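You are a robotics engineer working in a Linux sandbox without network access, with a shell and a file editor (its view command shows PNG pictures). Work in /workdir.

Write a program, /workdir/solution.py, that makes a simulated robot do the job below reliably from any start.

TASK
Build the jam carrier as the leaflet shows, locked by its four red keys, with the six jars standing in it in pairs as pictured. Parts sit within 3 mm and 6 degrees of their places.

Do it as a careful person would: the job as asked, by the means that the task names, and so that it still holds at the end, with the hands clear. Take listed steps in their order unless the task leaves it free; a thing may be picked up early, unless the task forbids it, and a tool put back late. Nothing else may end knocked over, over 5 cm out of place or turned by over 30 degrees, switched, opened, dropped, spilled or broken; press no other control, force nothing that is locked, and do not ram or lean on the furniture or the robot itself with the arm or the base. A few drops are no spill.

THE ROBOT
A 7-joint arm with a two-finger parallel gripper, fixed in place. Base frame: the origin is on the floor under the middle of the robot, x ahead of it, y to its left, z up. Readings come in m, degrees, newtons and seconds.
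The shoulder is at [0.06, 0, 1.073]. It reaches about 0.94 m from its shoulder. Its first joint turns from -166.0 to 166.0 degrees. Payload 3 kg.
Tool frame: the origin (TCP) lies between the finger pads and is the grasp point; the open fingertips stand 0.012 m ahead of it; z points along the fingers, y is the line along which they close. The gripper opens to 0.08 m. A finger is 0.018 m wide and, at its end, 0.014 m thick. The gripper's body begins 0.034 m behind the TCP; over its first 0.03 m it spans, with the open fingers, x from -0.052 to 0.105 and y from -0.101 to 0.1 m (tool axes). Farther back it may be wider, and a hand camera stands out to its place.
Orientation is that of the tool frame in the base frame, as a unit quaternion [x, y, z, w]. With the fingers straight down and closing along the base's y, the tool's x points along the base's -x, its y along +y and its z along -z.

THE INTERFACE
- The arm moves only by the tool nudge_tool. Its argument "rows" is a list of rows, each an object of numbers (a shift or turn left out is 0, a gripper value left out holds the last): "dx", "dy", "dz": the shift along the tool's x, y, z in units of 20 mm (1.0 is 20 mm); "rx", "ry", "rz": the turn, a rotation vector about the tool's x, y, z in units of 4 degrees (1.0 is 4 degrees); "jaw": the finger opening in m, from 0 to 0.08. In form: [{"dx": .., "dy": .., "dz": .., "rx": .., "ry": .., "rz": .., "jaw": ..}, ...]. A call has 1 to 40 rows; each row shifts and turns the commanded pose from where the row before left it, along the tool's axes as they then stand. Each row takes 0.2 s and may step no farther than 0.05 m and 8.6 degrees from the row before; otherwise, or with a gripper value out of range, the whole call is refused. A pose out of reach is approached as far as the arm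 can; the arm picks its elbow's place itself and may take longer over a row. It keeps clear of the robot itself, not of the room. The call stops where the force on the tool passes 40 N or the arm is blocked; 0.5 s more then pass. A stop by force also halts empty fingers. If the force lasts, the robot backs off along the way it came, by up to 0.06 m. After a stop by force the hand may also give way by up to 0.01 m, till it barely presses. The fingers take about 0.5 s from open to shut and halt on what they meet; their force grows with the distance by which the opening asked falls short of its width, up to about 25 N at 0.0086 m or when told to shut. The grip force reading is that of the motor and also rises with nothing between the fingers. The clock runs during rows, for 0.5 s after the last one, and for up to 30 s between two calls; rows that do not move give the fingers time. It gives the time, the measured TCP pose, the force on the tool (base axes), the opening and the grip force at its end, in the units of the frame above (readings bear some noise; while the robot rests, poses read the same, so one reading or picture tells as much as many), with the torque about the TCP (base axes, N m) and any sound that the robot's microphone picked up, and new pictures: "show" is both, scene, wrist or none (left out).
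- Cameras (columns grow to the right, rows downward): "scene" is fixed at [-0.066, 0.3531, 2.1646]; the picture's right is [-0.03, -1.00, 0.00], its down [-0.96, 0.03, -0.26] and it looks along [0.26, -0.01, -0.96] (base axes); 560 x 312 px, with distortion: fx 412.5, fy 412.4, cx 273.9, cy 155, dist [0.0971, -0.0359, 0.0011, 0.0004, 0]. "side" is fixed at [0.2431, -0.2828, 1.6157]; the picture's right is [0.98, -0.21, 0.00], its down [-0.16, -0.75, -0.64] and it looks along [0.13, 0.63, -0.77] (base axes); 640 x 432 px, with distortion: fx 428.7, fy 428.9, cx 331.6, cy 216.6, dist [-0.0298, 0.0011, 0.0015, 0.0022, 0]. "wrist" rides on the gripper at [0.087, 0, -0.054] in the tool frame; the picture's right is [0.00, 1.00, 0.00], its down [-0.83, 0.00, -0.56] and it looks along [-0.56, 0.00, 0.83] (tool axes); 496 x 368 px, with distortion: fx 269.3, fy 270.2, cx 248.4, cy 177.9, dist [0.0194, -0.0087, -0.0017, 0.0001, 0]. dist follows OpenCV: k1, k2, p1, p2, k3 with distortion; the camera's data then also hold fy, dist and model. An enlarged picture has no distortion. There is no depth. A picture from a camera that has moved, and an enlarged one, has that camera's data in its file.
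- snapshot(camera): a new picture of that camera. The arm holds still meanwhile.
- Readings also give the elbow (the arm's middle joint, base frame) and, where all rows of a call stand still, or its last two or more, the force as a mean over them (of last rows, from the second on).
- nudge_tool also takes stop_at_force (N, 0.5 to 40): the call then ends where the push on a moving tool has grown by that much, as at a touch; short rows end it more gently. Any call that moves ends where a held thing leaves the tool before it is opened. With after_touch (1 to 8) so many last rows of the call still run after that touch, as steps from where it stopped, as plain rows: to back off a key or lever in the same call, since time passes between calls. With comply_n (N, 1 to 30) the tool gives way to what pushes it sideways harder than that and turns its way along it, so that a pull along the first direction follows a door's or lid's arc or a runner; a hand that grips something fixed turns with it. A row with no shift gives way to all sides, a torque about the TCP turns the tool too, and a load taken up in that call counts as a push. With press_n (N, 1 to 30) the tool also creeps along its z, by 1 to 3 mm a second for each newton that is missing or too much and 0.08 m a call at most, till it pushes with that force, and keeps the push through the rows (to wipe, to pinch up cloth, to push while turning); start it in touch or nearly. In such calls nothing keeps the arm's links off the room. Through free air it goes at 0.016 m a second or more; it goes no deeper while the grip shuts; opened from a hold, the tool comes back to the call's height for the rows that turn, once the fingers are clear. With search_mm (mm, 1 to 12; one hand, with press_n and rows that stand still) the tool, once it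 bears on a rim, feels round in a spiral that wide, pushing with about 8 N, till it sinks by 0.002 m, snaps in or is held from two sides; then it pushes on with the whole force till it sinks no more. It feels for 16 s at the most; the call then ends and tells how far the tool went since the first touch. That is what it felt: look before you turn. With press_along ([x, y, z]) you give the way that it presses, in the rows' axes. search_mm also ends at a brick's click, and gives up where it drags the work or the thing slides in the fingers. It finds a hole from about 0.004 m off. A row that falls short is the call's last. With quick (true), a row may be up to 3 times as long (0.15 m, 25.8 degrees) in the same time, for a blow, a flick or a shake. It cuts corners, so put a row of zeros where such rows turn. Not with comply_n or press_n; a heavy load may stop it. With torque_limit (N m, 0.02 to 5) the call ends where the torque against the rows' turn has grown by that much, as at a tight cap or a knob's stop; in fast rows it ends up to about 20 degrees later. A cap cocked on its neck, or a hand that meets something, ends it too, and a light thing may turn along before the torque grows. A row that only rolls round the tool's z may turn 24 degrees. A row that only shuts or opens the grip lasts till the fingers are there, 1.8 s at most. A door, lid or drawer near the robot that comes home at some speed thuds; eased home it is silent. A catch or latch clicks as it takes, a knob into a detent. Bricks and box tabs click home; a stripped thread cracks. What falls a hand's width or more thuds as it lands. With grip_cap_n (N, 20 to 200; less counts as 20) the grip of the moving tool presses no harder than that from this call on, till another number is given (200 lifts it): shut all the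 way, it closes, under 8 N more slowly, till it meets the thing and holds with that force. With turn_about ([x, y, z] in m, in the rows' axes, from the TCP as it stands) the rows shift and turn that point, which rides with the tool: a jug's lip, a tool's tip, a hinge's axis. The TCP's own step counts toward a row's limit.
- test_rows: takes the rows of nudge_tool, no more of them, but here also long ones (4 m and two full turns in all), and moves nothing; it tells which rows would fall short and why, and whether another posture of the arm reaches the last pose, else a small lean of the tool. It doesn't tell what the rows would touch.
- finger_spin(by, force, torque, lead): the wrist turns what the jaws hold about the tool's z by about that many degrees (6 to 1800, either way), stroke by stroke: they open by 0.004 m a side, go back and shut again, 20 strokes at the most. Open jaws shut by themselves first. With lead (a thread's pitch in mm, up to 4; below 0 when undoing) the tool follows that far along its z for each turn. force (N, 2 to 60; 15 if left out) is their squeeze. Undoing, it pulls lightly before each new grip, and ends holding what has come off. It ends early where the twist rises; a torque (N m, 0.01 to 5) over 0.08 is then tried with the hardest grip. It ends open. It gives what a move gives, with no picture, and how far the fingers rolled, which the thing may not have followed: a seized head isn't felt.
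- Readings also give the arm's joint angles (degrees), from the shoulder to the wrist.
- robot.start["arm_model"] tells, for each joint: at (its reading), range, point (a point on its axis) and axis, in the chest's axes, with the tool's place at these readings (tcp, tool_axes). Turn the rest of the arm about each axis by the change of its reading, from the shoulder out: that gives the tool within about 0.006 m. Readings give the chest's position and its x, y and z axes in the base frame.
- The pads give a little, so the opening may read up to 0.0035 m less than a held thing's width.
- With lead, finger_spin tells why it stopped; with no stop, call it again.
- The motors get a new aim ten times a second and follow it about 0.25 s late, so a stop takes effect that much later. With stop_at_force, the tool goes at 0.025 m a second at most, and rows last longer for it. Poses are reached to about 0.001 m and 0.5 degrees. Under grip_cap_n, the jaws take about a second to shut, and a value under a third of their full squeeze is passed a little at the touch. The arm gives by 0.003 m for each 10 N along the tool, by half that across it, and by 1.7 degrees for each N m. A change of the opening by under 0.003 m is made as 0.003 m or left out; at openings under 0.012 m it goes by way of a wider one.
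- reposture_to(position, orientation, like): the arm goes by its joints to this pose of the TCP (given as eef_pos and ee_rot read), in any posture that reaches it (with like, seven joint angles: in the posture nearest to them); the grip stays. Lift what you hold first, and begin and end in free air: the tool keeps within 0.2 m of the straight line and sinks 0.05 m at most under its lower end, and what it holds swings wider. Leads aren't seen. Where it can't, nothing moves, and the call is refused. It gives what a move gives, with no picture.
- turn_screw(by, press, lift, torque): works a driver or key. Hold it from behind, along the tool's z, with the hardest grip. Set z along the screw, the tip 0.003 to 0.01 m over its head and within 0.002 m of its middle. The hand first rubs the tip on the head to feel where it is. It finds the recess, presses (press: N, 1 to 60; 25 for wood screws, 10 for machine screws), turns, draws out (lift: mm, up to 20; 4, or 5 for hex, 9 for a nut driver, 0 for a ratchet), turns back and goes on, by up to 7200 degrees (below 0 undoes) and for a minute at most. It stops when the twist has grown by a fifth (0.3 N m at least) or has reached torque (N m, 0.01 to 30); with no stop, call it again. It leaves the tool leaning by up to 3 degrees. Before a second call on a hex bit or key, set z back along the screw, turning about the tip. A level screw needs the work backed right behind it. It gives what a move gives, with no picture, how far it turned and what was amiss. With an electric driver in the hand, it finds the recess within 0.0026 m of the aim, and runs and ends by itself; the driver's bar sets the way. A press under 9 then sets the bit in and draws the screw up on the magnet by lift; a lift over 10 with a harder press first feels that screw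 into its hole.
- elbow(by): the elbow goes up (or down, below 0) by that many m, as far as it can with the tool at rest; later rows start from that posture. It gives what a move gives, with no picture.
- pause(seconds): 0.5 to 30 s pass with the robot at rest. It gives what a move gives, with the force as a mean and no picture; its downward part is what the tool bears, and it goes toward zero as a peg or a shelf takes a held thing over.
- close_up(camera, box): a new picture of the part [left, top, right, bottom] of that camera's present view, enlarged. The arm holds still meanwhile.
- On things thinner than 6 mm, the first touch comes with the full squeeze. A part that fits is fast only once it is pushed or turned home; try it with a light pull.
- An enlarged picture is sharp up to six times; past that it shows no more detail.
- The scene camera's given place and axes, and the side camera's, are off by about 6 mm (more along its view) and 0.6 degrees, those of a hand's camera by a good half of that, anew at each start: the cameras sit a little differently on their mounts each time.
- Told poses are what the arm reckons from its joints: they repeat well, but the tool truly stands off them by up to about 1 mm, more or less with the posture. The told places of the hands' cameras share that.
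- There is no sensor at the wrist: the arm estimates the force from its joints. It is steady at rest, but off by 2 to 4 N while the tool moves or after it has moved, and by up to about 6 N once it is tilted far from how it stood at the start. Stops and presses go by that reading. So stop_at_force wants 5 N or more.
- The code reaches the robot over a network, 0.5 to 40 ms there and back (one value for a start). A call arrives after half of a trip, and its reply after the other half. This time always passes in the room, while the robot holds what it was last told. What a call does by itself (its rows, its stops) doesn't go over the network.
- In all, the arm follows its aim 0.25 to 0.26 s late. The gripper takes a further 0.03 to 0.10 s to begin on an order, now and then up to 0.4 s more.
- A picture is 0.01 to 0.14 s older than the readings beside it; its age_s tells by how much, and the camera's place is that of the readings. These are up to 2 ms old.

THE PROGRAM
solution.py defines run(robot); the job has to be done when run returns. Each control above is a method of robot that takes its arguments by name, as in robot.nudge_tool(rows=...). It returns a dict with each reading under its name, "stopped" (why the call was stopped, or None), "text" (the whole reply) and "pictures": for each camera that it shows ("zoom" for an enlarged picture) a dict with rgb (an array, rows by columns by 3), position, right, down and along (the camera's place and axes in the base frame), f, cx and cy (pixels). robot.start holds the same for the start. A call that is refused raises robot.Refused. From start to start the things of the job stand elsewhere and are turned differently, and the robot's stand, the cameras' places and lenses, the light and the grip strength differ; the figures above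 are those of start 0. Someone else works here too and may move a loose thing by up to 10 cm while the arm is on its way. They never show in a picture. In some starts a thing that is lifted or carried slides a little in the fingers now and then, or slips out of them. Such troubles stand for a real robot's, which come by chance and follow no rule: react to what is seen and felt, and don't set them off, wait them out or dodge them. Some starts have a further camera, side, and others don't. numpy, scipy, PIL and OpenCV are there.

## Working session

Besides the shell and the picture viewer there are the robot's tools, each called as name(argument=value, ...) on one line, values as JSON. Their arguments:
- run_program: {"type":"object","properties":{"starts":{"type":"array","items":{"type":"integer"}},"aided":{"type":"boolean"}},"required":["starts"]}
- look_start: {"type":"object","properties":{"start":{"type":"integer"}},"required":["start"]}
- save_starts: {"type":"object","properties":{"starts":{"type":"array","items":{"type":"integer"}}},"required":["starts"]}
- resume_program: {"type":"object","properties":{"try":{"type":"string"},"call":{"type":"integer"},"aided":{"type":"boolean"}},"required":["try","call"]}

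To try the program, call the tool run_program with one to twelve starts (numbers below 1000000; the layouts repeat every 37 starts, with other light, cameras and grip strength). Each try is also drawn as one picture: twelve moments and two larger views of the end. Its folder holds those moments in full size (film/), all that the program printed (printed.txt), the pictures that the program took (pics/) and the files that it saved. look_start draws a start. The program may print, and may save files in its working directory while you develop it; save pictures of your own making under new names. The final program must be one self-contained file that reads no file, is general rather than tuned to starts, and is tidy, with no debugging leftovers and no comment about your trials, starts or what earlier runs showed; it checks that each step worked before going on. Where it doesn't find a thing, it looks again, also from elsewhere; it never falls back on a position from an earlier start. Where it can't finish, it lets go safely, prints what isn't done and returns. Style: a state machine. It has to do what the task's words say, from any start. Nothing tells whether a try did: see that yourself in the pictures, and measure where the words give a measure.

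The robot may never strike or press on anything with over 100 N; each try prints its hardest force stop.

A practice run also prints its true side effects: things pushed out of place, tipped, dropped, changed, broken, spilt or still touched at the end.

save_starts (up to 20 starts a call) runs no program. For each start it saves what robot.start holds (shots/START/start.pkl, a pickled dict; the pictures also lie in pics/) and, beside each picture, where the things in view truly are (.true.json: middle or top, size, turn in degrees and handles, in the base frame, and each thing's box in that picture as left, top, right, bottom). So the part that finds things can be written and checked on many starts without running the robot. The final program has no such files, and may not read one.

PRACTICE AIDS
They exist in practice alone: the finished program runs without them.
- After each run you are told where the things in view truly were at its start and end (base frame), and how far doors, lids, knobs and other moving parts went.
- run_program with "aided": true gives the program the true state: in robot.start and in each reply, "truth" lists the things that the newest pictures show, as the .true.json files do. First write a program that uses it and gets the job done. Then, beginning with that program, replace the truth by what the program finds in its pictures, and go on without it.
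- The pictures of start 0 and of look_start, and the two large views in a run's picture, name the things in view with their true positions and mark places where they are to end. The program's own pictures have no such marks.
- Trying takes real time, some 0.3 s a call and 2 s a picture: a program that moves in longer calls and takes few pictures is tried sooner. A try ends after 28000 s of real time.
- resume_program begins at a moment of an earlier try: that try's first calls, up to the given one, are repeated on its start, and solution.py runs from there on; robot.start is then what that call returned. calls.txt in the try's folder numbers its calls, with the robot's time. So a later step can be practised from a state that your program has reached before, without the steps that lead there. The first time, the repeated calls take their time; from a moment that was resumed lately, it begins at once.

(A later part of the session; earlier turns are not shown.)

run_program(starts=[3,6])

```text
start 3: the program ran to its end; ended at 2 s after 2 calls; force stops 0; side effects: none; picture: runs/009_start3/film.png
truly, at the start (base frame, m): carrier floor middle [0.624, -0.004, 0.752], turned 155.0 degrees; carrier end middle [0.736, 0.245, 0.827], turned -90.0 degrees; carrier side middle [0.517, 0.258, 0.771], turned -91.0 degrees; short divider middle [0.438, 0.331, 0.766], turned -91.0 degrees; carrier end middle [0.786, 0.246, 0.827], turned -90.0 degrees; carrier side middle [0.557, 0.258, 0.771], turned -91.0 degrees; short divider middle [0.435, 0.189, 0.766], turned -91.0 degrees; long divider middle [0.477, 0.259, 0.769], turned -91.0 degrees; handle bar middle [0.417, -0.08, 0.748], turned -92.0 degrees; wooden key middle [0.44, -0.275, 0.763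], turned -90.0 degrees; wooden key middle [0.54, -0.197, 0.759], turned 30.0 degrees; wooden key middle [0.486, -0.487, 0.759], turned -126.0 degrees; wooden key middle [0.534, -0.575, 0.759], turned -164.0 degrees; damson jam jar middle [0.73, -0.345, 0.777], turned 177.0 degrees; damson jam jar middle [0.507, -0.255, 0.777], turned 169.0 degrees; quince jam jar middle [0.557, -0.497, 0.777], turned -127.0 degrees
truly, at the end (base frame, m): carrier floor middle [0.624, -0.004, 0.752], turned 155.0 degrees; carrier end middle [0.736, 0.245, 0.827], turned -90.0 degrees; carrier side middle [0.517, 0.258, 0.771], turned -91.0 degrees; short divider middle [0.438, 0.331, 0.766], turned -91.0 degrees; carrier end middle [0.786, 0.246, 0.827], turned -90.0 degrees; carrier side middle [0.557, 0.258, 0.771], turned -91.0 degrees; short divider middle [0.435, 0.189, 0.766], turned -91.0 degrees; long divider middle [0.477, 0.259, 0.769], turned -91.0 degrees; handle bar middle [0.417, -0.08, 0.748], turned -92.0 degrees; wooden key middle [0.44, -0.275, 0.763], turned -90.0 degrees; wooden key middle [0.54, -0.197, 0.759], turned 30.0 degrees; wooden key middle [0.486, -0.487, 0.759], turned -126.0 degrees; wooden key middle [0.534, -0.575, 0.759], turned -164.0 degrees; damson jam jar middle [0.73, -0.345, 0.777], turned 177.0 degrees; damson jam jar middle [0.507, -0.255, 0.777], turned 169.0 degrees; quince jam jar middle [0.557, -0.497, 0.777], turned -127.0 degrees
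Traceback (most recent call last):
  File "solution.py", line 1742, in run
    job.run(first)
    ~~~~~~~^^^^^^^
  File "solution.py", line 1329, in run
    state = state()
  File "solution.py", line 1729, in g
    return f(self)
  File "solution.py", line 1409, in survey
    pictures += self.look_at(self.outward(ahead + turn, reach), 530, (0,), (70,))
                ~~~~~~~~~~~~^^^^^^^^^^^^^^^^^^^^^^^^^^^^^^^^^^^^^^^^^^^^^^^^^^^^^
  File "solution.py", line 1354, in look_at
    return [self.arm.picture(points)]
            ~~~~~~~~~~~~~~~~^^^^^^^^
  File "solution.py", line 1673, in _picture
    p = _pic(self, *a, **k); _D['pics'] += 1; p.n = _D['pics']; p.drawn = []
  File "solution.py", line 836, in picture
    data = self._read(self.robot.snapshot(camera='wrist'))['pictures']['wrist']
           ~~~~~~~~~~^^^^^^^^^^^^^^^^^^^^^^^^^^^^^^^^^^^^^
  File "solution.py", line 765, in _read
    self.tool = pose(Rotation.from_quat(reply['ee_rot']).as_matrix(), np.array(reply['eef_pos']) * 1000)
                                        ~~~~~^^^^^^^^^^
KeyError: 'ee_rot'

steps left 18 clock None

start 6: the program ran to its end; ended at 3 s after 2 calls; force stops 0; side effects: none; picture: runs/009_start6/film.png
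truly, at the start (base frame, m): carrier floor middle [0.304, 0.483, 0.752], turned -42.0 degrees; carrier end middle [0.174, 0.718, 0.827], turned -27.0 degrees; carrier side middle [0.02, 0.598, 0.771], turned -49.0 degrees; short divider middle [-0.087, 0.6, 0.766], turned -49.0 degrees; carrier end middle [0.197, 0.763, 0.827], turned -27.0 degrees; carrier side middle [0.05, 0.624, 0.771], turned -49.0 degrees; short divider middle [0.006, 0.492, 0.766], turned -49.0 degrees; long divider middle [-0.01, 0.572, 0.769], turned -49.0 degrees; handle bar middle [0.216, 0.359, 0.748], turned 115.0 degrees; wooden key middle [0.397, 0.246, 0.762], turned -53.0 degrees; wooden key middle [0.485, 0.224, 0.759], turned 30.0 degrees; wooden key middle [0.448, 0.132, 0.763], turned -53.0 degrees; wooden key middle [0.642, 0.105, 0.759], turned 80.0 degrees; damson jam jar middle [0.72, 0.401, 0.777], turned -89.0 degrees; damson jam jar middle [0.494, 0.338, 0.777], turned 84.0 degrees; quince jam jar middle [0.673, 0.28, 0.777], turned 116.0 degrees
truly, at the end (base frame, m): carrier floor middle [0.304, 0.483, 0.752], turned -42.0 degrees; carrier end middle [0.174, 0.718, 0.827], turned -27.0 degrees; carrier side middle [0.02, 0.598, 0.771], turned -49.0 degrees; short divider middle [-0.087, 0.6, 0.766], turned -49.0 degrees; carrier end middle [0.197, 0.763, 0.827], turned -27.0 degrees; carrier side middle [0.05, 0.624, 0.771], turned -49.0 degrees; short divider middle [0.006, 0.492, 0.766], turned -49.0 degrees; long divider middle [-0.01, 0.572, 0.769], turned -49.0 degrees; handle bar middle [0.216, 0.359, 0.748], turned 115.0 degrees; wooden key middle [0.397, 0.246, 0.762], turned -53.0 degrees; wooden key middle [0.485, 0.224, 0.759], turned 30.0 degrees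; wooden key middle [0.448, 0.132, 0.763], turned -53.0 degrees; wooden key middle [0.642, 0.105, 0.759], turned 80.0 degrees; damson jam jar middle [0.72, 0.401, 0.777], turned -89.0 degrees; damson jam jar middle [0.494, 0.338, 0.777], turned 84.0 degrees; quince jam jar middle [0.673, 0.28, 0.777], turned 116.0 degrees
Traceback (most recent call last):
  File "solution.py", line 1742, in run
    job.run(first)
    ~~~~~~~^^^^^^^
  File "solution.py", line 1329, in run
    state = state()
  File "solution.py", line 1729, in g
    return f(self)
  File "solution.py", line 1409, in survey
    pictures += self.look_at(self.outward(ahead + turn, reach), 530, (0,), (70,))
                ~~~~~~~~~~~~^^^^^^^^^^^^^^^^^^^^^^^^^^^^^^^^^^^^^^^^^^^^^^^^^^^^^
  File "solution.py", line 1354, in look_at
    return [self.arm.picture(points)]
            ~~~~~~~~~~~~~~~~^^^^^^^^
  File "solution.py", line 1673, in _picture
    p = _pic(self, *a, **k); _D['pics'] += 1; p.n = _D['pics']; p.drawn = []
  File "solution.py", line 836, in picture
    data = self._read(self.robot.snapshot(camera='wrist'))['pictures']['wrist']
           ~~~~~~~~~~^^^^^^^^^^^^^^^^^^^^^^^^^^^^^^^^^^^^^
  File "solution.py", line 765, in _read
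    self.tool = pose(Rotation.from_quat(reply['ee_rot']).as_matrix(), np.array(reply['eef_pos']) * 1000)
                                        ~~~~~^^^^^^^^^^
KeyError: 'ee_rot'

steps left 18 clock None
```

```bash
cd /workdir; ls; wc -l src/*.py tools/*.py exp/devtail.py
```

```text
exp
pics
runs
shots
solution.py
src
start0
tools
  284 src/a_geometry.py
  329 src/b_vision.py
  224 src/c_arm.py
  167 src/d_world.py
  306 src/e_plan.py
  329 src/f_job.py
    9 tools/build.py
   56 tools/dev.py
   15 tools/mont.py
   27 tools/plantest.py
   14 tools/rect.py
   26 tools/show.py
  102 exp/devtail.py
 1888 total
```

```bash
cd /workdir; cat src/a_geometry.py src/b_vision.py
```

```text
"""Builds the jam carrier. Lengths are in mm, angles in degrees, poses are 4 x 4 matrices."""
import copy
import functools
import itertools

import cv2
import numpy as np
from scipy.spatial import ConvexHull, cKDTree
from scipy.spatial.transform import Rotation

X, Y, Z = np.eye(3)


# ---------------------------------------------------------------- poses

def pose(rotation=None, position=(0, 0, 0)):
    T = np.eye(4)
    if rotation is not None:
        T[:3, :3] = rotation
    T[:3, 3] = position
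    return T


def shift(x=0.0, y=0.0, z=0.0):
    return pose(None, (x, y, z))


def spin(axis, angle):
    return pose(Rotation.from_rotvec(np.radians(angle) * np.asarray(axis, float)).as_matrix())


def inv(T):
    return pose(T[:3, :3].T, -T[:3, :3].T @ T[:3, 3])


def apply(T, points):
    return np.asarray(points, float) @ T[:3, :3].T + T[:3, 3]


def motion(six):
    """The pose of a shift and a rotation vector."""
    return pose(Rotation.from_rotvec(np.radians(six[3:])).as_matrix(), six[:3])


def six_of(T):
    return np.r_[T[:3, 3], np.degrees(Rotation.from_matrix(T[:3, :3]).as_rotvec())]


def apart(A, B):
    """The distance and the angle between two poses."""
    d = six_of(inv(A) @ B)
    return np.linalg.norm(d[:3]), np.linalg.norm(d[3:])


def between(A, B, share):
    return A @ motion(six_of(inv(A) @ B) * share)


def shifted(T, vector):
    return pose(T[:3, :3], T[:3, 3] + vector)


def unit(v):
    return v / np.maximum(np.linalg.norm(v, axis=-1, keepdims=True), 1e-9)


def heading(v):
    return np.degrees(np.arctan2(v[1], v[0]))


def level(angle):
    return np.array([np.cos(np.radians(angle)), np.sin(np.radians(angle)), 0.0])


def wrap(angle, period=360.0):
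    return (angle + period / 2) % period - period / 2


# ---------------------------------------------------------------- shapes

class Prism:
    """An outline with holes, drawn in two of the axes and pushed out along the third."""

    def __init__(self, axes, span, outline, *holes, round_=False):
        self.axes = ['xyz'.index(a) for a in axes]
        self.low, self.high = span
        self.round = round_
        loops = [self._wound(outline, 1)] + [self._wound(h, -1) for h in holes]
        self.a = np.vstack(loops)
        self.outer = slice(len(loops[0]))
        starts = np.cumsum([0] + [len(loop) for loop in loops])
        self.following = np.concatenate([np.roll(np.arange(a, b), -1) for a, b in zip(starts, starts[1:])])
        self.b = self.a[self.following]
        self.normal = unit((self.b - self.a)[:, ::-1] * (1, -1))
        self.normal_before = self.normal[np.argsort(self.following)]
        self.corners = np.vstack([self.lift(self.a, self.low), self.lift(self.a, self.high)])

    @staticmethod
    def _wound(loop, sense):
        p = np.array(loop, float)
        area = np.sum(p[:, 0] * np.roll(p[:, 1], -1) - p[:, 1] * np.roll(p[:, 0], -1))
        return p if area * sense > 0 else p[::-1]

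    def lift(self, flat, height):
        out = np.empty((len(flat), 3))
        out[:, self.axes[:2]] = flat
        out[:, self.axes[2]] = height
        return out

    def covers(self, flat):
        u, v = flat[:, :1], flat[:, 1:]
        (au, av), (bu, bv) = self.a.T, self.b.T
        spans = (av > v) != (bv > v)
        return (spans & (u < au + (v - av) * (bu - au) / np.where(bv == av, 1, bv - av))).sum(1) % 2 == 1

    def hides(self, points, eye):
        """For each point, whether its line to the eye passes through the prism."""
        p = points[:, self.axes]
        d = eye[self.axes] - p
        w = np.where(np.abs(d[:, 2]) < 1e-9, 1e-9, d[:, 2])
        ends = np.clip(np.sort(np.c_[self.low - p[:, 2], self.high - p[:, 2]] / w[:, None], 1), 0, 1)
        s, e = p[:, :2] + d[:, :2] * ends[:, :1], p[:, :2] + d[:, :2] * ends[:, 1:]
        near = (ends[:, 1] > ends[:, 0]) & (np.maximum(s, e) > self.a.min(0)).all(1) \
            & (np.minimum(s, e) < self.a.max(0)).all(1)
        s, e = s[near, None], e[near, None]

        def side(a, b, c):
            return (b[..., 0] - a[..., 0]) * (c[..., 1] - a[..., 1]) > (b[..., 1] - a[..., 1]) * (c[..., 0] - a[..., 0])

        cut = (side(s, e, self.a) != side(s, e, self.b)) & (side(self.a, self.b, s) != side(self.a, self.b, e))
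        near[near] = cut.any(1) | self.covers(s[:, 0])
        return near

    def edges(self):
        """Each edge as its ends, the normals of its two faces and whether it only shows in outline."""
        out = []
        walls, before = self.lift(self.normal, 0), self.lift(self.normal_before, 0)
        for height, sense in ((self.low, -1), (self.high, 1)):
            cap = np.eye(3)[self.axes[2]] * sense
            out += [(a, b, n, cap, False) for a, b, n in zip(self.lift(self.a, height), self.lift(self.b, height), walls)]
        return out + [(a, b, n, m, self.round)
                      for a, b, n, m in zip(self.lift(self.a, self.low), self.lift(self.a, self.high), walls, before)]

    def skin(self, step):
        """Points spread evenly over the surface, each with its normal."""
        def spread(length):
            count = max(1, int(round(length / step)))
            return (np.arange(count) + 0.5) / count

        rim = np.vstack([[np.r_[a + share * (b - a), n] for share in spread(np.linalg.norm(b - a))]
                         for a, b, n in zip(self.a, self.b, self.normal)])
        low, size = self.a.min(0), np.ptp(self.a, axis=0)
        face = low + size * np.array(list(itertools.product(*map(spread, size))))
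        face = face[self.covers(face)]
        heights = self.low + (self.high - self.low) * spread(self.high - self.low)
        return np.vstack([np.c_[self.lift(rim[:, :2], h), self.lift(rim[:, 2:], 0)] for h in heights]
                         + [np.c_[self.lift(face, h), self.lift(0 * face, s)] for h, s in ((self.low, -1), (self.high, 1))])


class Shape:
    """A rigid body made of prisms, with points along its edges and over its surface."""

    def __init__(self, *prisms, step=6.0):
        self.prisms = prisms
        self.pitch = step / 6
        self.corners = np.vstack([p.corners for p in prisms])
        self.low, self.high = self.corners.min(0), self.corners.max(0)
        self.middle = (self.low + self.high) / 2
        self.radius = np.linalg.norm(self.high - self.low) / 2
        self.skin, self.normals = np.hsplit(np.vstack([p.skin(step) for p in prisms]), 2)
        rows = []
        for a, b, n, m, smooth in [e for p in prisms for e in p.edges()]:
            count = max(1, int(round(np.linalg.norm(b - a) / self.pitch)))
            points = a + (b - a) * ((np.arange(count) + 0.5) / count)[:, None]
            rows.append(np.c_[points, np.tile(np.r_[unit(b - a), n, m, smooth], (count, 1))])
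        rows = np.vstack(rows)
        free = np.ones(len(rows), bool)
        for p in prisms if len(prisms) > 1 else ():
            for out, back in ((6, 9), (9, 6)):
                q = (rows[:, :3] + 0.3 * rows[:, out:out + 3] - 0.1 * rows[:, back:back + 3])[:, p.axes]
                free &= ~((q[:, 2] > p.low) & (q[:, 2] < p.high) & p.covers(q[:, :2]))
        self.rim = rows[free]
        self.cloud = np.vstack([p.skin(0.6 * step)[:, :3] for p in prisms] + [self.corners, self.rim[::3, :3]])

    def hides(self, points, eye):
        hidden = np.zeros(len(points), bool)
        ray = unit(points - eye)
        near = np.linalg.norm(np.cross(ray, self.middle - eye), axis=1) < self.radius
        if near.any():
            hidden[near] = np.any([p.hides(points[near], eye) for p in self.prisms], 0)
        return hidden


class Group:
    """Shapes at fixed poses, to be looked at as one."""
    pitch = 1.0

    def __init__(self, bodies):
        self.bodies = bodies
        self.corners = np.vstack([apply(T, shape.corners) for shape, T in bodies])
        self.middle = (self.corners.min(0) + self.corners.max(0)) / 2
        self.radius = np.linalg.norm(np.ptp(self.corners, axis=0)) / 2
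        self.rim = np.vstack([np.c_[apply(T, shape.rim[:, :3]), shape.rim[:, 3:12] @ np.kron(np.eye(3), T[:3, :3].T),
                                    shape.rim[:, 12]] for shape, T in bodies])

    def hides(self, points, eye):
        return hidden_by(self.bodies, points, eye)


def hidden_by(bodies, points, eye):
    hidden = np.zeros(len(points), bool)
    for shape, T in bodies:
        back = inv(T)
        hidden |= shape.hides(apply(back, points), apply(back, eye))
    return hidden


def rectangle(u0, u1, v0, v1):
    return [(u0, v0), (u1, v0), (u1, v1), (u0, v1)]


def box(x0, x1, y0, y1, z0, z1):
    return Prism('xyz', (z0, z1), rectangle(x0, x1, y0, y1))


def drum(radius, z0, z1):
    return Prism('xyz', (z0, z1), [radius * level(a)[:2] for a in range(0, 360, 15)], round_=True)


def mirrored(half):
    """An outline from its half on the positive side of the first axis."""
    return half + [(-u, v) for u, v in half[::-1]]


def fourfold(quarter):
    return mirrored([(u, -v) for u, v in quarter] + quarter[::-1])


def slot(middle, half, mouth, depth):
    """A slot with chamfers in an outline that runs along the first axis; depth is signed."""
    chamfer = np.sign(depth) * 2
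    return [(middle - half - 2, mouth), (middle - half, mouth + chamfer), (middle - half, mouth + depth),
            (middle + half, mouth + depth), (middle + half, mouth + chamfer), (middle + half + 2, mouth)]


KEY_HOLES = [rectangle(100, 117, -4.5, 4.5), rectangle(-117, -100, -4.5, 4.5)]
FLOOR_OUTLINE = fourfold([(90, 68), (90, 24), (124, 24), (127, 21)])
FLOOR = Shape(Prism('xyz', (12, 24), FLOOR_OUTLINE, rectangle(-90, 90, -2.5, 2.5), *KEY_HOLES))
END_OUTLINE = mirrored([(78, 0), (78, 70), (70.5, 70), (68.5, 68), (68.5, 45.5), (59.5, 45.5), (59.5, 65.5),
                        (23.5, 152), (15.5, 159)])
END = Shape(Prism('xzy', (-5, 5), END_OUTLINE, rectangle(-24.5, 24.5, 11.5, 24.5), rectangle(-10.5, 10.5, 127.5, 144.5)))
RACKED_ENDS = Shape(*[Prism('xzy', (y - 5, y + 5), [(u, max(v + 8, 29)) for u, v in END_OUTLINE]) for y in (-25, 25)])
SIDE = Shape(Prism('xzy', (-4, 4), mirrored(slot(95.25, 5.75, 0, 22.5) + [(113, 0), (113, 46)])))
RACKED_SIDES = Shape(box(-113, 113, 16, 24, 22, 54), box(-113, 113, 56, 64, 22, 54))
LONG = Shape(Prism('xzy', (-2, 2), mirrored([(87, 0), (89, 2), (89, 42)] + slot(30.4, 2.5, 42, -18.25)[::-1])))
SHORT = Shape(Prism('xzy', (-2, 2), slot(0, 2.5, 0, 18.25) + [(59, 0), (59, 36), (-59, 36), (-59, 0)]))
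BAR = Shape(Prism('xyz', (0, 16), fourfold([(124, 10), (127, 7)]), *KEY_HOLES))
KEY = Shape(Prism('yzx', (-8, 8), mirrored([(4, 0), (4, 20), (8, 20), (8, 38)])), step=4.0)
JAR = Shape(drum(26, 0, 58), drum(23, 58, 74))
LID = Shape(drum(23, 60, 74))


def rack(length, width, top, rows):
    rails = [[(y + s * (half + 6), 8), (y + s * (half + 6), top), (y + s * half, top), (y + s * half, 8)][::-s]
             for y, half in rows for s in (-1, 1)]
    return Shape(Prism('yzx', (-length, length), [(width, 8), (width, 0), (-width, 0), (-width, 8)] + sum(rails, [])))


END_RACK = rack(84, 46, 29, [(-25, 5.5), (25, 5.5)])
SIDE_RACK = rack(130, 82, 22, [(-60, 2.5), (-20, 2.5), (20, 4.5), (60, 4.5)])
RACK_PLATE = Shape(box(-130, 130, -82, 82, 0, 15), step=12.0)
BLOCK_HOLES = (-75, -25, 25, 75)
BLOCK = Shape(Prism('xyz', (0, 24), rectangle(-100, 100, -22, 22),
                    *[rectangle(x - 8.5, x + 8.5, -4.5, 4.5) for x in BLOCK_HOLES]))
LEAFLET = Shape(Prism('yzx', (-210, 210), [(0, 3), (149, 260), (152, 258), (3, 1)]), step=12.0)
FINGER = Shape(Prism('yzx', (-9.5, 9.5), [(-0.5, 10), (14.5, 10), (15, -6), (27, -22), (27, -36), (14, -36), (14, -22),
                                          (6, -7), (-0.5, -7)]))
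PADS = Shape(box(-9, 9, 40, 49.35, -5.6, 9.25), box(-9, 9, -49.35, -40, -5.6, 9.25), step=3.0)
PADS.rim = PADS.rim[(np.abs(PADS.rim[:, 1]) > 42) & (np.abs(PADS.rim[:, 3]) < 0.5)
                    & ~((np.abs(PADS.rim[:, 4]) > 0.9) & (PADS.rim[:, 0] > 8) & (PADS.rim[:, 2] < 0))]


def fingers(tool, gap):
    return [(FINGER, tool @ spin(Z, a) @ shift(0, gap / 2, 0)) for a in (0, 180)]


# ---------------------------------------------------------------- pictures

# Ranges of hue (degrees) and saturation in the plane of log(red / green) and log(blue / green), the table being grey.
HUES = dict(wood=[(-81, -47, 0.2, 0.9)], brown=[(-52, -22, 0.17, 0.7)], green=[(-168, -124, 0.22, 9)],
            red=[(-14, 10, 0.45, 9)], purple=[(30, 74, 0.22, 9)], yellow=[(-98, -73, 0.36, 9), (-80, -50, 0.8, 9)])


def ramp(value, width):
    return np.clip(0.5 + value / width, 0, 1)


class Picture:
    """A picture without distortion, with the camera's pose and the hand's parts that are in front."""

    def __init__(self, data, tool, mount, in_front=(), grey=(0, 0)):
        rgb = np.ascontiguousarray(data['rgb'])
        self.f = np.array([data['f'], data.get('fy', data['f'])], float)
        self.c = np.array([data['cx'], data['cy']], float)
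        self.size = np.array(rgb.shape[1::-1])
        if np.any(data.get('dist', 0)):
            K = np.array([[self.f[0], 0, self.c[0]], [0, self.f[1], self.c[1]], [0, 0, 1]])
            maps = cv2.initUndistortRectifyMap(K, np.array(data['dist'], float), None, K, rgb.shape[1::-1], cv2.CV_32F)
            rgb = cv2.remap(rgb, *maps, cv2.INTER_CUBIC, borderMode=cv2.BORDER_REPLICATE)
        self.rgb = cv2.GaussianBlur(rgb.astype(np.float32), (0, 0), 0.6)
        self.tool, self.camera = tool, tool @ mount
        self.in_front, self.grey = list(in_front), grey
        self.maps = {}

    def project(self, points):
        v = (points - self.camera[:3, 3]) @ self.camera[:3, :3]
        return v[..., :2] / np.maximum(v[..., 2:], 1.0) * self.f + self.c

    def shows(self, pixels, border=2):
        return ((pixels > border) & (pixels < self.size - 1 - border)).all(-1)

    def ray(self, pixels):
        return unit(np.concatenate([(pixels - self.c) / self.f, np.ones(np.shape(pixels)[:-1] + (1,))], -1)
                    @ self.camera[:3, :3].T)

    def chroma(self):
        light = np.log(cv2.GaussianBlur(self.rgb, (0, 0), 0.6).clip(0) + 6)
        return light[..., [0, 2]] - light[..., [1]] - np.float32(self.grey)

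    def colour(self, name):
        """How much each pixel is of that colour, from 0 to 1."""
        if name not in self.maps:
            chroma = self.chroma()
            hue, saturation = heading(chroma.transpose(2, 0, 1)), np.linalg.norm(chroma, axis=2)
            light = self.rgb.max(2)
            if name == 'paper':
                share = ramp(0.2 - saturation, 0.08) * ramp(light / np.median(light[saturation < 0.1]) - 1.17, 0.12)
            else:
                share = np.max([ramp(np.minimum(hue - low, high - hue), 6)
                                * ramp(np.minimum(saturation - least, most - saturation), 0.1)
                                for low, high, least, most in HUES[name]], 0)
            self.maps[name] = share.astype(np.float32)
        return self.maps[name]

    def silhouette(self, bodies, grow=0):
        mask = np.zeros(self.size[::-1], np.uint8)
< truncated lines 347-349 >
...    low, high = (self.project(apply(T, prism.lift(prism.a, h))) for h in (prism.low, prism.high))
                ahead = prism.following
                faces = [low[prism.outer], high[prism.outer]] + list(np.stack([low, low[ahead], high[ahead], high], 1))
                for face in faces:
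                    cv2.fillPoly(mask, [np.clip(face * 8, -8e4, 8e4).astype(np.int32)], 1, shift=3)
        return cv2.dilate(mask, np.ones((2 * grow + 1,) * 2, np.uint8)) > 0

    def edge_distance(self, colour):
        """For each of eight directions, how many pixels it is to the nearest such edge beside that colour."""
        if ('edges', colour) not in self.maps:
            light = np.log(cv2.GaussianBlur(self.rgb, (0, 0), 0.8).clip(0) + 25) * 1000
            gu, gv = cv2.Sobel(light, -1, 1, 0), cv2.Sobel(light, -1, 0, 1)
            best = np.hypot(gu, gv).argmax(2)[..., None]
            gu, gv = (np.take_along_axis(g, best, 2)[..., 0] for g in (gu, gv))
            edge = cv2.Canny(gu.astype(np.int16), gv.astype(np.int16), 130, 260, L2gradient=True) > 0
            if colour is not None:
                edge &= cv2.dilate(self.colour(colour), np.ones((5, 5))) > 0.4
            turn = np.degrees(np.arctan2(gv, gu))
            self.maps['edges', colour] = np.stack([
                cv2.distanceTransform((~(edge & (np.abs(wrap(turn - 22.5 * k, 180)) < 26))).astype(np.uint8),
                                      cv2.DIST_L2, 3) for k in range(8)])
        return self.maps['edges', colour]


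def sample(image, pixels):
    flat = pixels.reshape(-1, 2).astype(np.float32)
    padded = np.resize(flat, (-(-len(flat) // 1000), 1000, 2))
    values = cv2.remap(image, padded, None, cv2.INTER_LINEAR, borderMode=cv2.BORDER_REPLICATE)
    return values.reshape((-1,) + image.shape[2:])[:len(flat)].reshape(pixels.shape[:-1] + image.shape[2:])


class Edges:
    """The points on a shape's edges that a picture should show."""

    def __init__(self, picture, shape, T, others=(), spacing=4.0):
        self.picture = picture
        eye = apply(inv(T), picture.camera[:3, 3])
        rim = shape.rim
        view = unit(eye - rim[:, :3])
        first, second = (view * rim[:, 6:9]).sum(1), (view * rim[:, 9:12]).sum(1)
        outline = (first > 0) != (second > 0)
        keep = outline | ((first > 0) & (second > 0) & (rim[:, 12] == 0))
        keep &= picture.shows(picture.project(apply(T, rim[:, :3])), 4)
        rim, outline = rim[keep], outline[keep]
        points = apply(T, rim[:, :3])
        step = picture.project(apply(T, rim[:, :3] + rim[:, 3:6] * shape.pitch)) - picture.project(points)
        run = np.floor(np.cumsum(np.minimum(np.linalg.norm(step, axis=1), spacing)) / spacing)
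        keep = np.diff(run, prepend=-1) > 0
        keep[keep] = ~shape.hides(rim[keep, :3] + 0.2 * (rim[keep, 6:9] + rim[keep, 9:12]), eye)
        rim, outline, points, step = rim[keep], outline[keep], points[keep], step[keep]
        pixels = picture.project(points)
        normal = unit(step[:, ::-1] * (1, -1))
        outward = picture.project(apply(T, rim[:, :3] + rim[:, 6:9] + rim[:, 9:12])) - pixels
        normal *= np.where((normal * outward).sum(1) < 0, -1, 1)[:, None]
        depth = np.linalg.norm(points - picture.camera[:3, 3], axis=1)
        keep = np.ones(len(points), bool)
        for side in (-2.5, 2.5):
            beside = picture.camera[:3, 3] + picture.ray(pixels + side * normal) * (depth - 1.5)[:, None]
            keep &= ~hidden_by(list(others) + picture.in_front, beside, picture.camera[:3, 3])
        self.local, self.outline = rim[keep, :3], outline[keep]
        self.pixels, self.normal, self.scale = pixels[keep], normal[keep], picture.f[0] / depth[keep]
        self.count = int(keep.sum())

    def read(self, colour=None, reach=2.0):
        """Reads the contrast along a short line across each point."""
        half = int(np.clip(reach * np.median(self.scale), 4, 30))
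        self.offsets = np.arange(-half - 1, half + 1.1, 0.5)
        line = self.pixels[:, None] + self.normal[:, None] * self.offsets[:, None]
        along = self.normal[:, None, ::-1] * (1, -1)
        profile = sum(sample(self.picture.rgb, line + k * along) for k in (-1.2, 0, 1.2)) / 3
        self.change = change = np.linalg.norm(profile[:, 4:] - profile[:, :-4], axis=2)
        contrast = change / (np.linalg.norm(profile[:, 4:] + profile[:, :-4], axis=2) / 2 + 40)
        self.offsets, line = self.offsets[2:-2], line[:, 2:-2]
        self.strength = contrast ** 2 / (contrast ** 2 + 0.06 ** 2) * self.picture.shows(line)
        if colour is not None:
            own = self.picture.colour(colour)
            self.strength *= 0.25 + 0.75 * np.maximum(sample(own, line - 1.5 * self.normal[:, None]),
                                                      sample(own, line - 3.0 * self.normal[:, None]))
        self.strength[:, [0, -1]] = 0
        self.strength[:, 1:-1] *= (change[:, 1:-1] >= change[:, :-2]) & (change[:, 1:-1] > change[:, 2:])
        return self

    def predicted(self, T):
        return ((self.picture.project(apply(T, self.local)) - self.pixels) * self.normal).sum(1)

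    def match(self, predicted, spread):
        """The offset of the likeliest edge near each predicted offset, and how much it counts."""
        miss = (self.offsets - predicted[:, None]) / (spread * np.hypot(self.scale, 1.5))[:, None]
        merit = self.strength * np.exp(-0.5 * miss ** 2)
        rows, best = np.arange(self.count), np.clip(merit.argmax(1), 1, len(self.offsets) - 2)
        a, b, c = (self.change[rows, best + k] for k in (-1, 0, 1))
        return self.offsets[best] + 0.25 * np.clip((a - c) / np.minimum(a - 2 * b + c, -1e-6), -1, 1), merit[rows, best]

    def nearness(self, poses, colour, blur):
        """For each pose, how well the points lie on like edges of the picture."""
        pixels = self.picture.project(self.local @ poses[:, :3, :3].transpose(0, 2, 1) + poses[:, None, :3, 3])
        u, v = np.clip(pixels + 0.5, 0, self.picture.size - 1).astype(int).transpose(2, 0, 1)
        direction = np.round(heading(self.normal.T) / 22.5).astype(int) % 8
        distance = self.picture.edge_distance(colour)[direction, v, u] / np.hypot(blur * self.scale, 0.9)
        return (np.exp(-0.5 * distance ** 2) * np.where(self.outline, 1.0, 0.5)).sum(1)


def slopes(predict, size=6):
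    base = predict(np.zeros(size))
    return base, np.stack([(predict(0.01 * e) - base) / 0.01 for e in np.eye(size)], 1)


class Fit:
    """A shape's pose from its edges in some pictures.

    The first guess is trusted to within `slack`: three shifts and three turns in the axes of `frame`.
    `support` tells what share of the outline was found, `doubt` how uncertain the pose still is.
    """

    def __init__(self, shape, guess, pictures, slack, frame=None, others=(), colour=None):
        self.shape, self.pictures, self.others, self.colour = shape, pictures, others, colour
        self.frame = guess @ shift(*shape.middle) if frame is None else frame
        self.within = inv(self.frame) @ guess
        self.slack = np.array(slack, float)
        self.six = np.zeros(6)
        self.support, self.seen, self.doubt = 0.0, 0, self.slack
        self._scan()
        for spreads in ((1.0, 0.8, 0.6), (0.6, 0.45, 0.45)):
            edges = [e.read(colour) for e in self._edges(4.0)]
            for spread in spreads if edges else ():
                self._refine(edges, spread)

    @property
    def pose(self):
        return self._at(self.six)

    def _at(self, six):
        return self.frame @ motion(six) @ self.within

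    def _edges(self, spacing):
        edges = [Edges(p, self.shape, self.pose, self.others, spacing) for p in self.pictures]
        return [e for e in edges if e.count > 3]

    def _scan(self):
        """Tries many poses within the slack, in ever smaller clouds round the best."""
        random = np.random.default_rng(0)
        lever = np.r_[1, 1, 1, np.full(3, np.radians(self.shape.radius))]
        width = np.max(self.slack * lever)
        leaders = np.zeros((1, 6))
        while width > 0.6:
            edges = self._edges(4.0)
            total = sum(e.count for e in edges)
            if not edges:
                return
            if total > 240:
                edges = self._edges(total / 50)
            count = 2000 if len(leaders) == 1 else 900
            cloud = random.normal(size=(count, 6)) * np.minimum(self.slack, width / lever)
            trials = np.vstack([leaders, np.resize(leaders, (count, 6)) + cloud])
            width /= 3
            poses = np.tile(np.eye(4), (len(trials), 1, 1))
            poses[:, :3, :3] = Rotation.from_rotvec(np.radians(trials[:, 3:])).as_matrix()
            poses[:, :3, 3] = trials[:, :3]
            poses = self.frame @ poses @ self.within
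            score = sum(e.nearness(poses, self.colour, width) for e in edges) / sum(e.count for e in edges)
            leaders = trials[np.argsort(0.004 * ((trials / self.slack) ** 2).sum(1) - score)[:20]]
            self.six = leaders[0]

    def _refine(self, edges, spread):
        H, g = np.diag(self.slack ** -2.0), -self.six / self.slack ** 2
        merits = []
        for e in edges:
            predicted, J = slopes(lambda d: e.predicted(self._at(self.six + d)))
            found, merit = e.match(predicted, spread)
            weight = merit / (0.8 ** 2 + (0.5 * e.scale) ** 2)
            H, g = H + J.T @ (J * weight[:, None]), g + J.T @ (weight * (found - predicted))
            merits.append(merit[e.outline])
        self.six = self.six + np.linalg.solve(H, g)
        merits = np.concatenate(merits)
        self.support, self.seen = merits.sum() / max(len(merits), 1), len(merits)
        self.doubt = np.sqrt(np.diag(np.linalg.inv(H)))


class Search:
    """Looks for a shape of some colour anywhere on a round patch of the table.

    `known` lists the things found so far as shape, pose and colour: what they cover tells nothing.
    """

    def __init__(self, pictures, colour, known, middle, radius):
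        self.pictures, self.colour, self.middle, self.radius = pictures, colour, np.asarray(middle, float), radius
        self.known = [(shape, T) for shape, T, _ in known]
        self.random = np.random.default_rng(0)
        self.evidence = []
        for p in pictures:
            own = p.colour(colour)
            blind = p.silhouette(p.in_front + [(s, T) for s, T, c in known if c == colour], 2)
            blind |= p.silhouette(self.known) & (own < 0.5)
            blind[[0, -1]] = blind[:, [0, -1]] = True
            self.evidence.append((2 * own - 1) * ~blind)

    def _seeds(self, height):
        """Places where the colour shows, taking it to be at that height."""
        places = []
        for p, evidence in zip(self.pictures, self.evidence):
            rays = p.ray(np.argwhere(evidence > 0.3)[:, ::-1])
            rays = rays[rays[:, 2] < -0.05]
            places.append(p.camera[:2, 3] + rays[:, :2] * (self.middle[2] + height - p.camera[2, 3]) / rays[:, 2:])
        places = np.vstack(places)
        return places[np.linalg.norm(places - self.middle[:2], axis=1) < self.radius]

    def _overlap(self, points, normals, trials):
        """For each trial (x, y, yaw): the area in the colour less the area outside it."""
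        turns = Rotation.from_euler('z', trials[:, 2], degrees=True).as_matrix().transpose(0, 2, 1).astype(np.float32)
        places = np.c_[trials[:, :2], np.full(len(trials), self.middle[2])].astype(np.float32)
        points, normals = points.astype(np.float32) @ turns + places[:, None], normals.astype(np.float32) @ turns
        score = np.zeros(len(trials))
        for p, evidence in zip(self.pictures, self.evidence):
            facing = (normals @ unit(p.camera[:3, 3] - places)[..., None])[..., 0].clip(0)
            score += (sample(evidence, p.project(points)) * facing).sum(1)
        return np.where(np.linalg.norm(trials[:, :2] - self.middle[:2], axis=1) < self.radius, score, -np.inf)

    def guesses(self, shape, rest, period, most):
        """The likeliest poses of the shape resting so."""
        rest = shift(*-apply(rest, shape.middle)[:2]) @ rest
        chosen = self.random.permutation(len(shape.skin))[:150]
        points, normals = apply(rest, shape.skin[chosen]), shape.normals[chosen] @ rest[:3, :3].T
        seeds = self._seeds(points[:, 2].mean())
        if not len(seeds):
            return []
        trials = np.c_[self.random.choice(seeds, 1500), self.random.uniform(0, period, 1500)]
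        for width in shape.radius * np.array([0.3, 0.15, 0.08, 0.04, 0.02]):
            score = self._overlap(points, normals, trials)
            leaders = self._distinct(trials, score, 0.8 * width, shape.radius, period, 6 * most + 6)
            if not len(leaders):
                return []
            cloud = self.random.normal(size=(500, 3)) * (width, width, np.degrees(width / shape.radius))
            trials = np.vstack([leaders, np.resize(leaders, (500, 3)) + cloud * self.random.uniform(0.2, 1, (500, 1))])
        leaders = self._distinct(trials, self._overlap(points, normals, trials), 0.3 * shape.radius, shape.radius, period, most)
        return [shift(x, y, self.middle[2]) @ spin(Z, yaw) @ rest for x, y, yaw in leaders]

    @staticmethod
    def _distinct(trials, score, gap, lever, period, most):
        score, best = score.copy(), []
        while len(best) < most and score.max() > -np.inf:
            best.append(trials[score.argmax()])
            d = trials - best[-1]
            score[np.hypot(np.hypot(d[:, 0], d[:, 1]), np.radians(wrap(d[:, 2], period)) * lever) < gap] = -np.inf
        return np.array(best)

    def fill(self, shape, T):
        """How well the colour fills the shape's picture and ends at its outline."""
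        inside, outside = [], []
        for p, evidence in zip(self.pictures, self.evidence):
            mask = p.silhouette([(shape, T)]).astype(np.uint8)
            inside.append(evidence[cv2.erode(mask, np.ones((3, 3))) > 0])
            outside.append(evidence[cv2.dilate(mask, np.ones((9, 9))) > cv2.dilate(mask, np.ones((3, 3)))])
        inside, outside = np.concatenate(inside), np.concatenate(outside)
        return (inside > 0).sum() / ((inside != 0).sum() + 20) - (outside > 0).sum() / ((outside != 0).sum() + 20)

    def best(self, shape, rests=(np.eye(4),), period=180, most=3):
        """Fits of the likeliest poses, the best first; each has a `merit` from 0 to 1."""
        loose = 2 + 0.04 * shape.radius
        slack = (loose, loose, 0.5, 0.2, 0.2, min(np.degrees(loose / shape.radius), 8))
        fits = []
        for guess in [g for rest in rests for g in self.guesses(shape, rest, period, most)]:
            fit = Fit(shape, guess, self.pictures, slack, shift(*apply(guess, shape.middle)), self.known, self.colour)
            fit.merit = (fit.support + self.fill(shape, fit.pose)) / 2
            fits.append(fit)
        return sorted(fits, key=lambda f: -f.merit)
```

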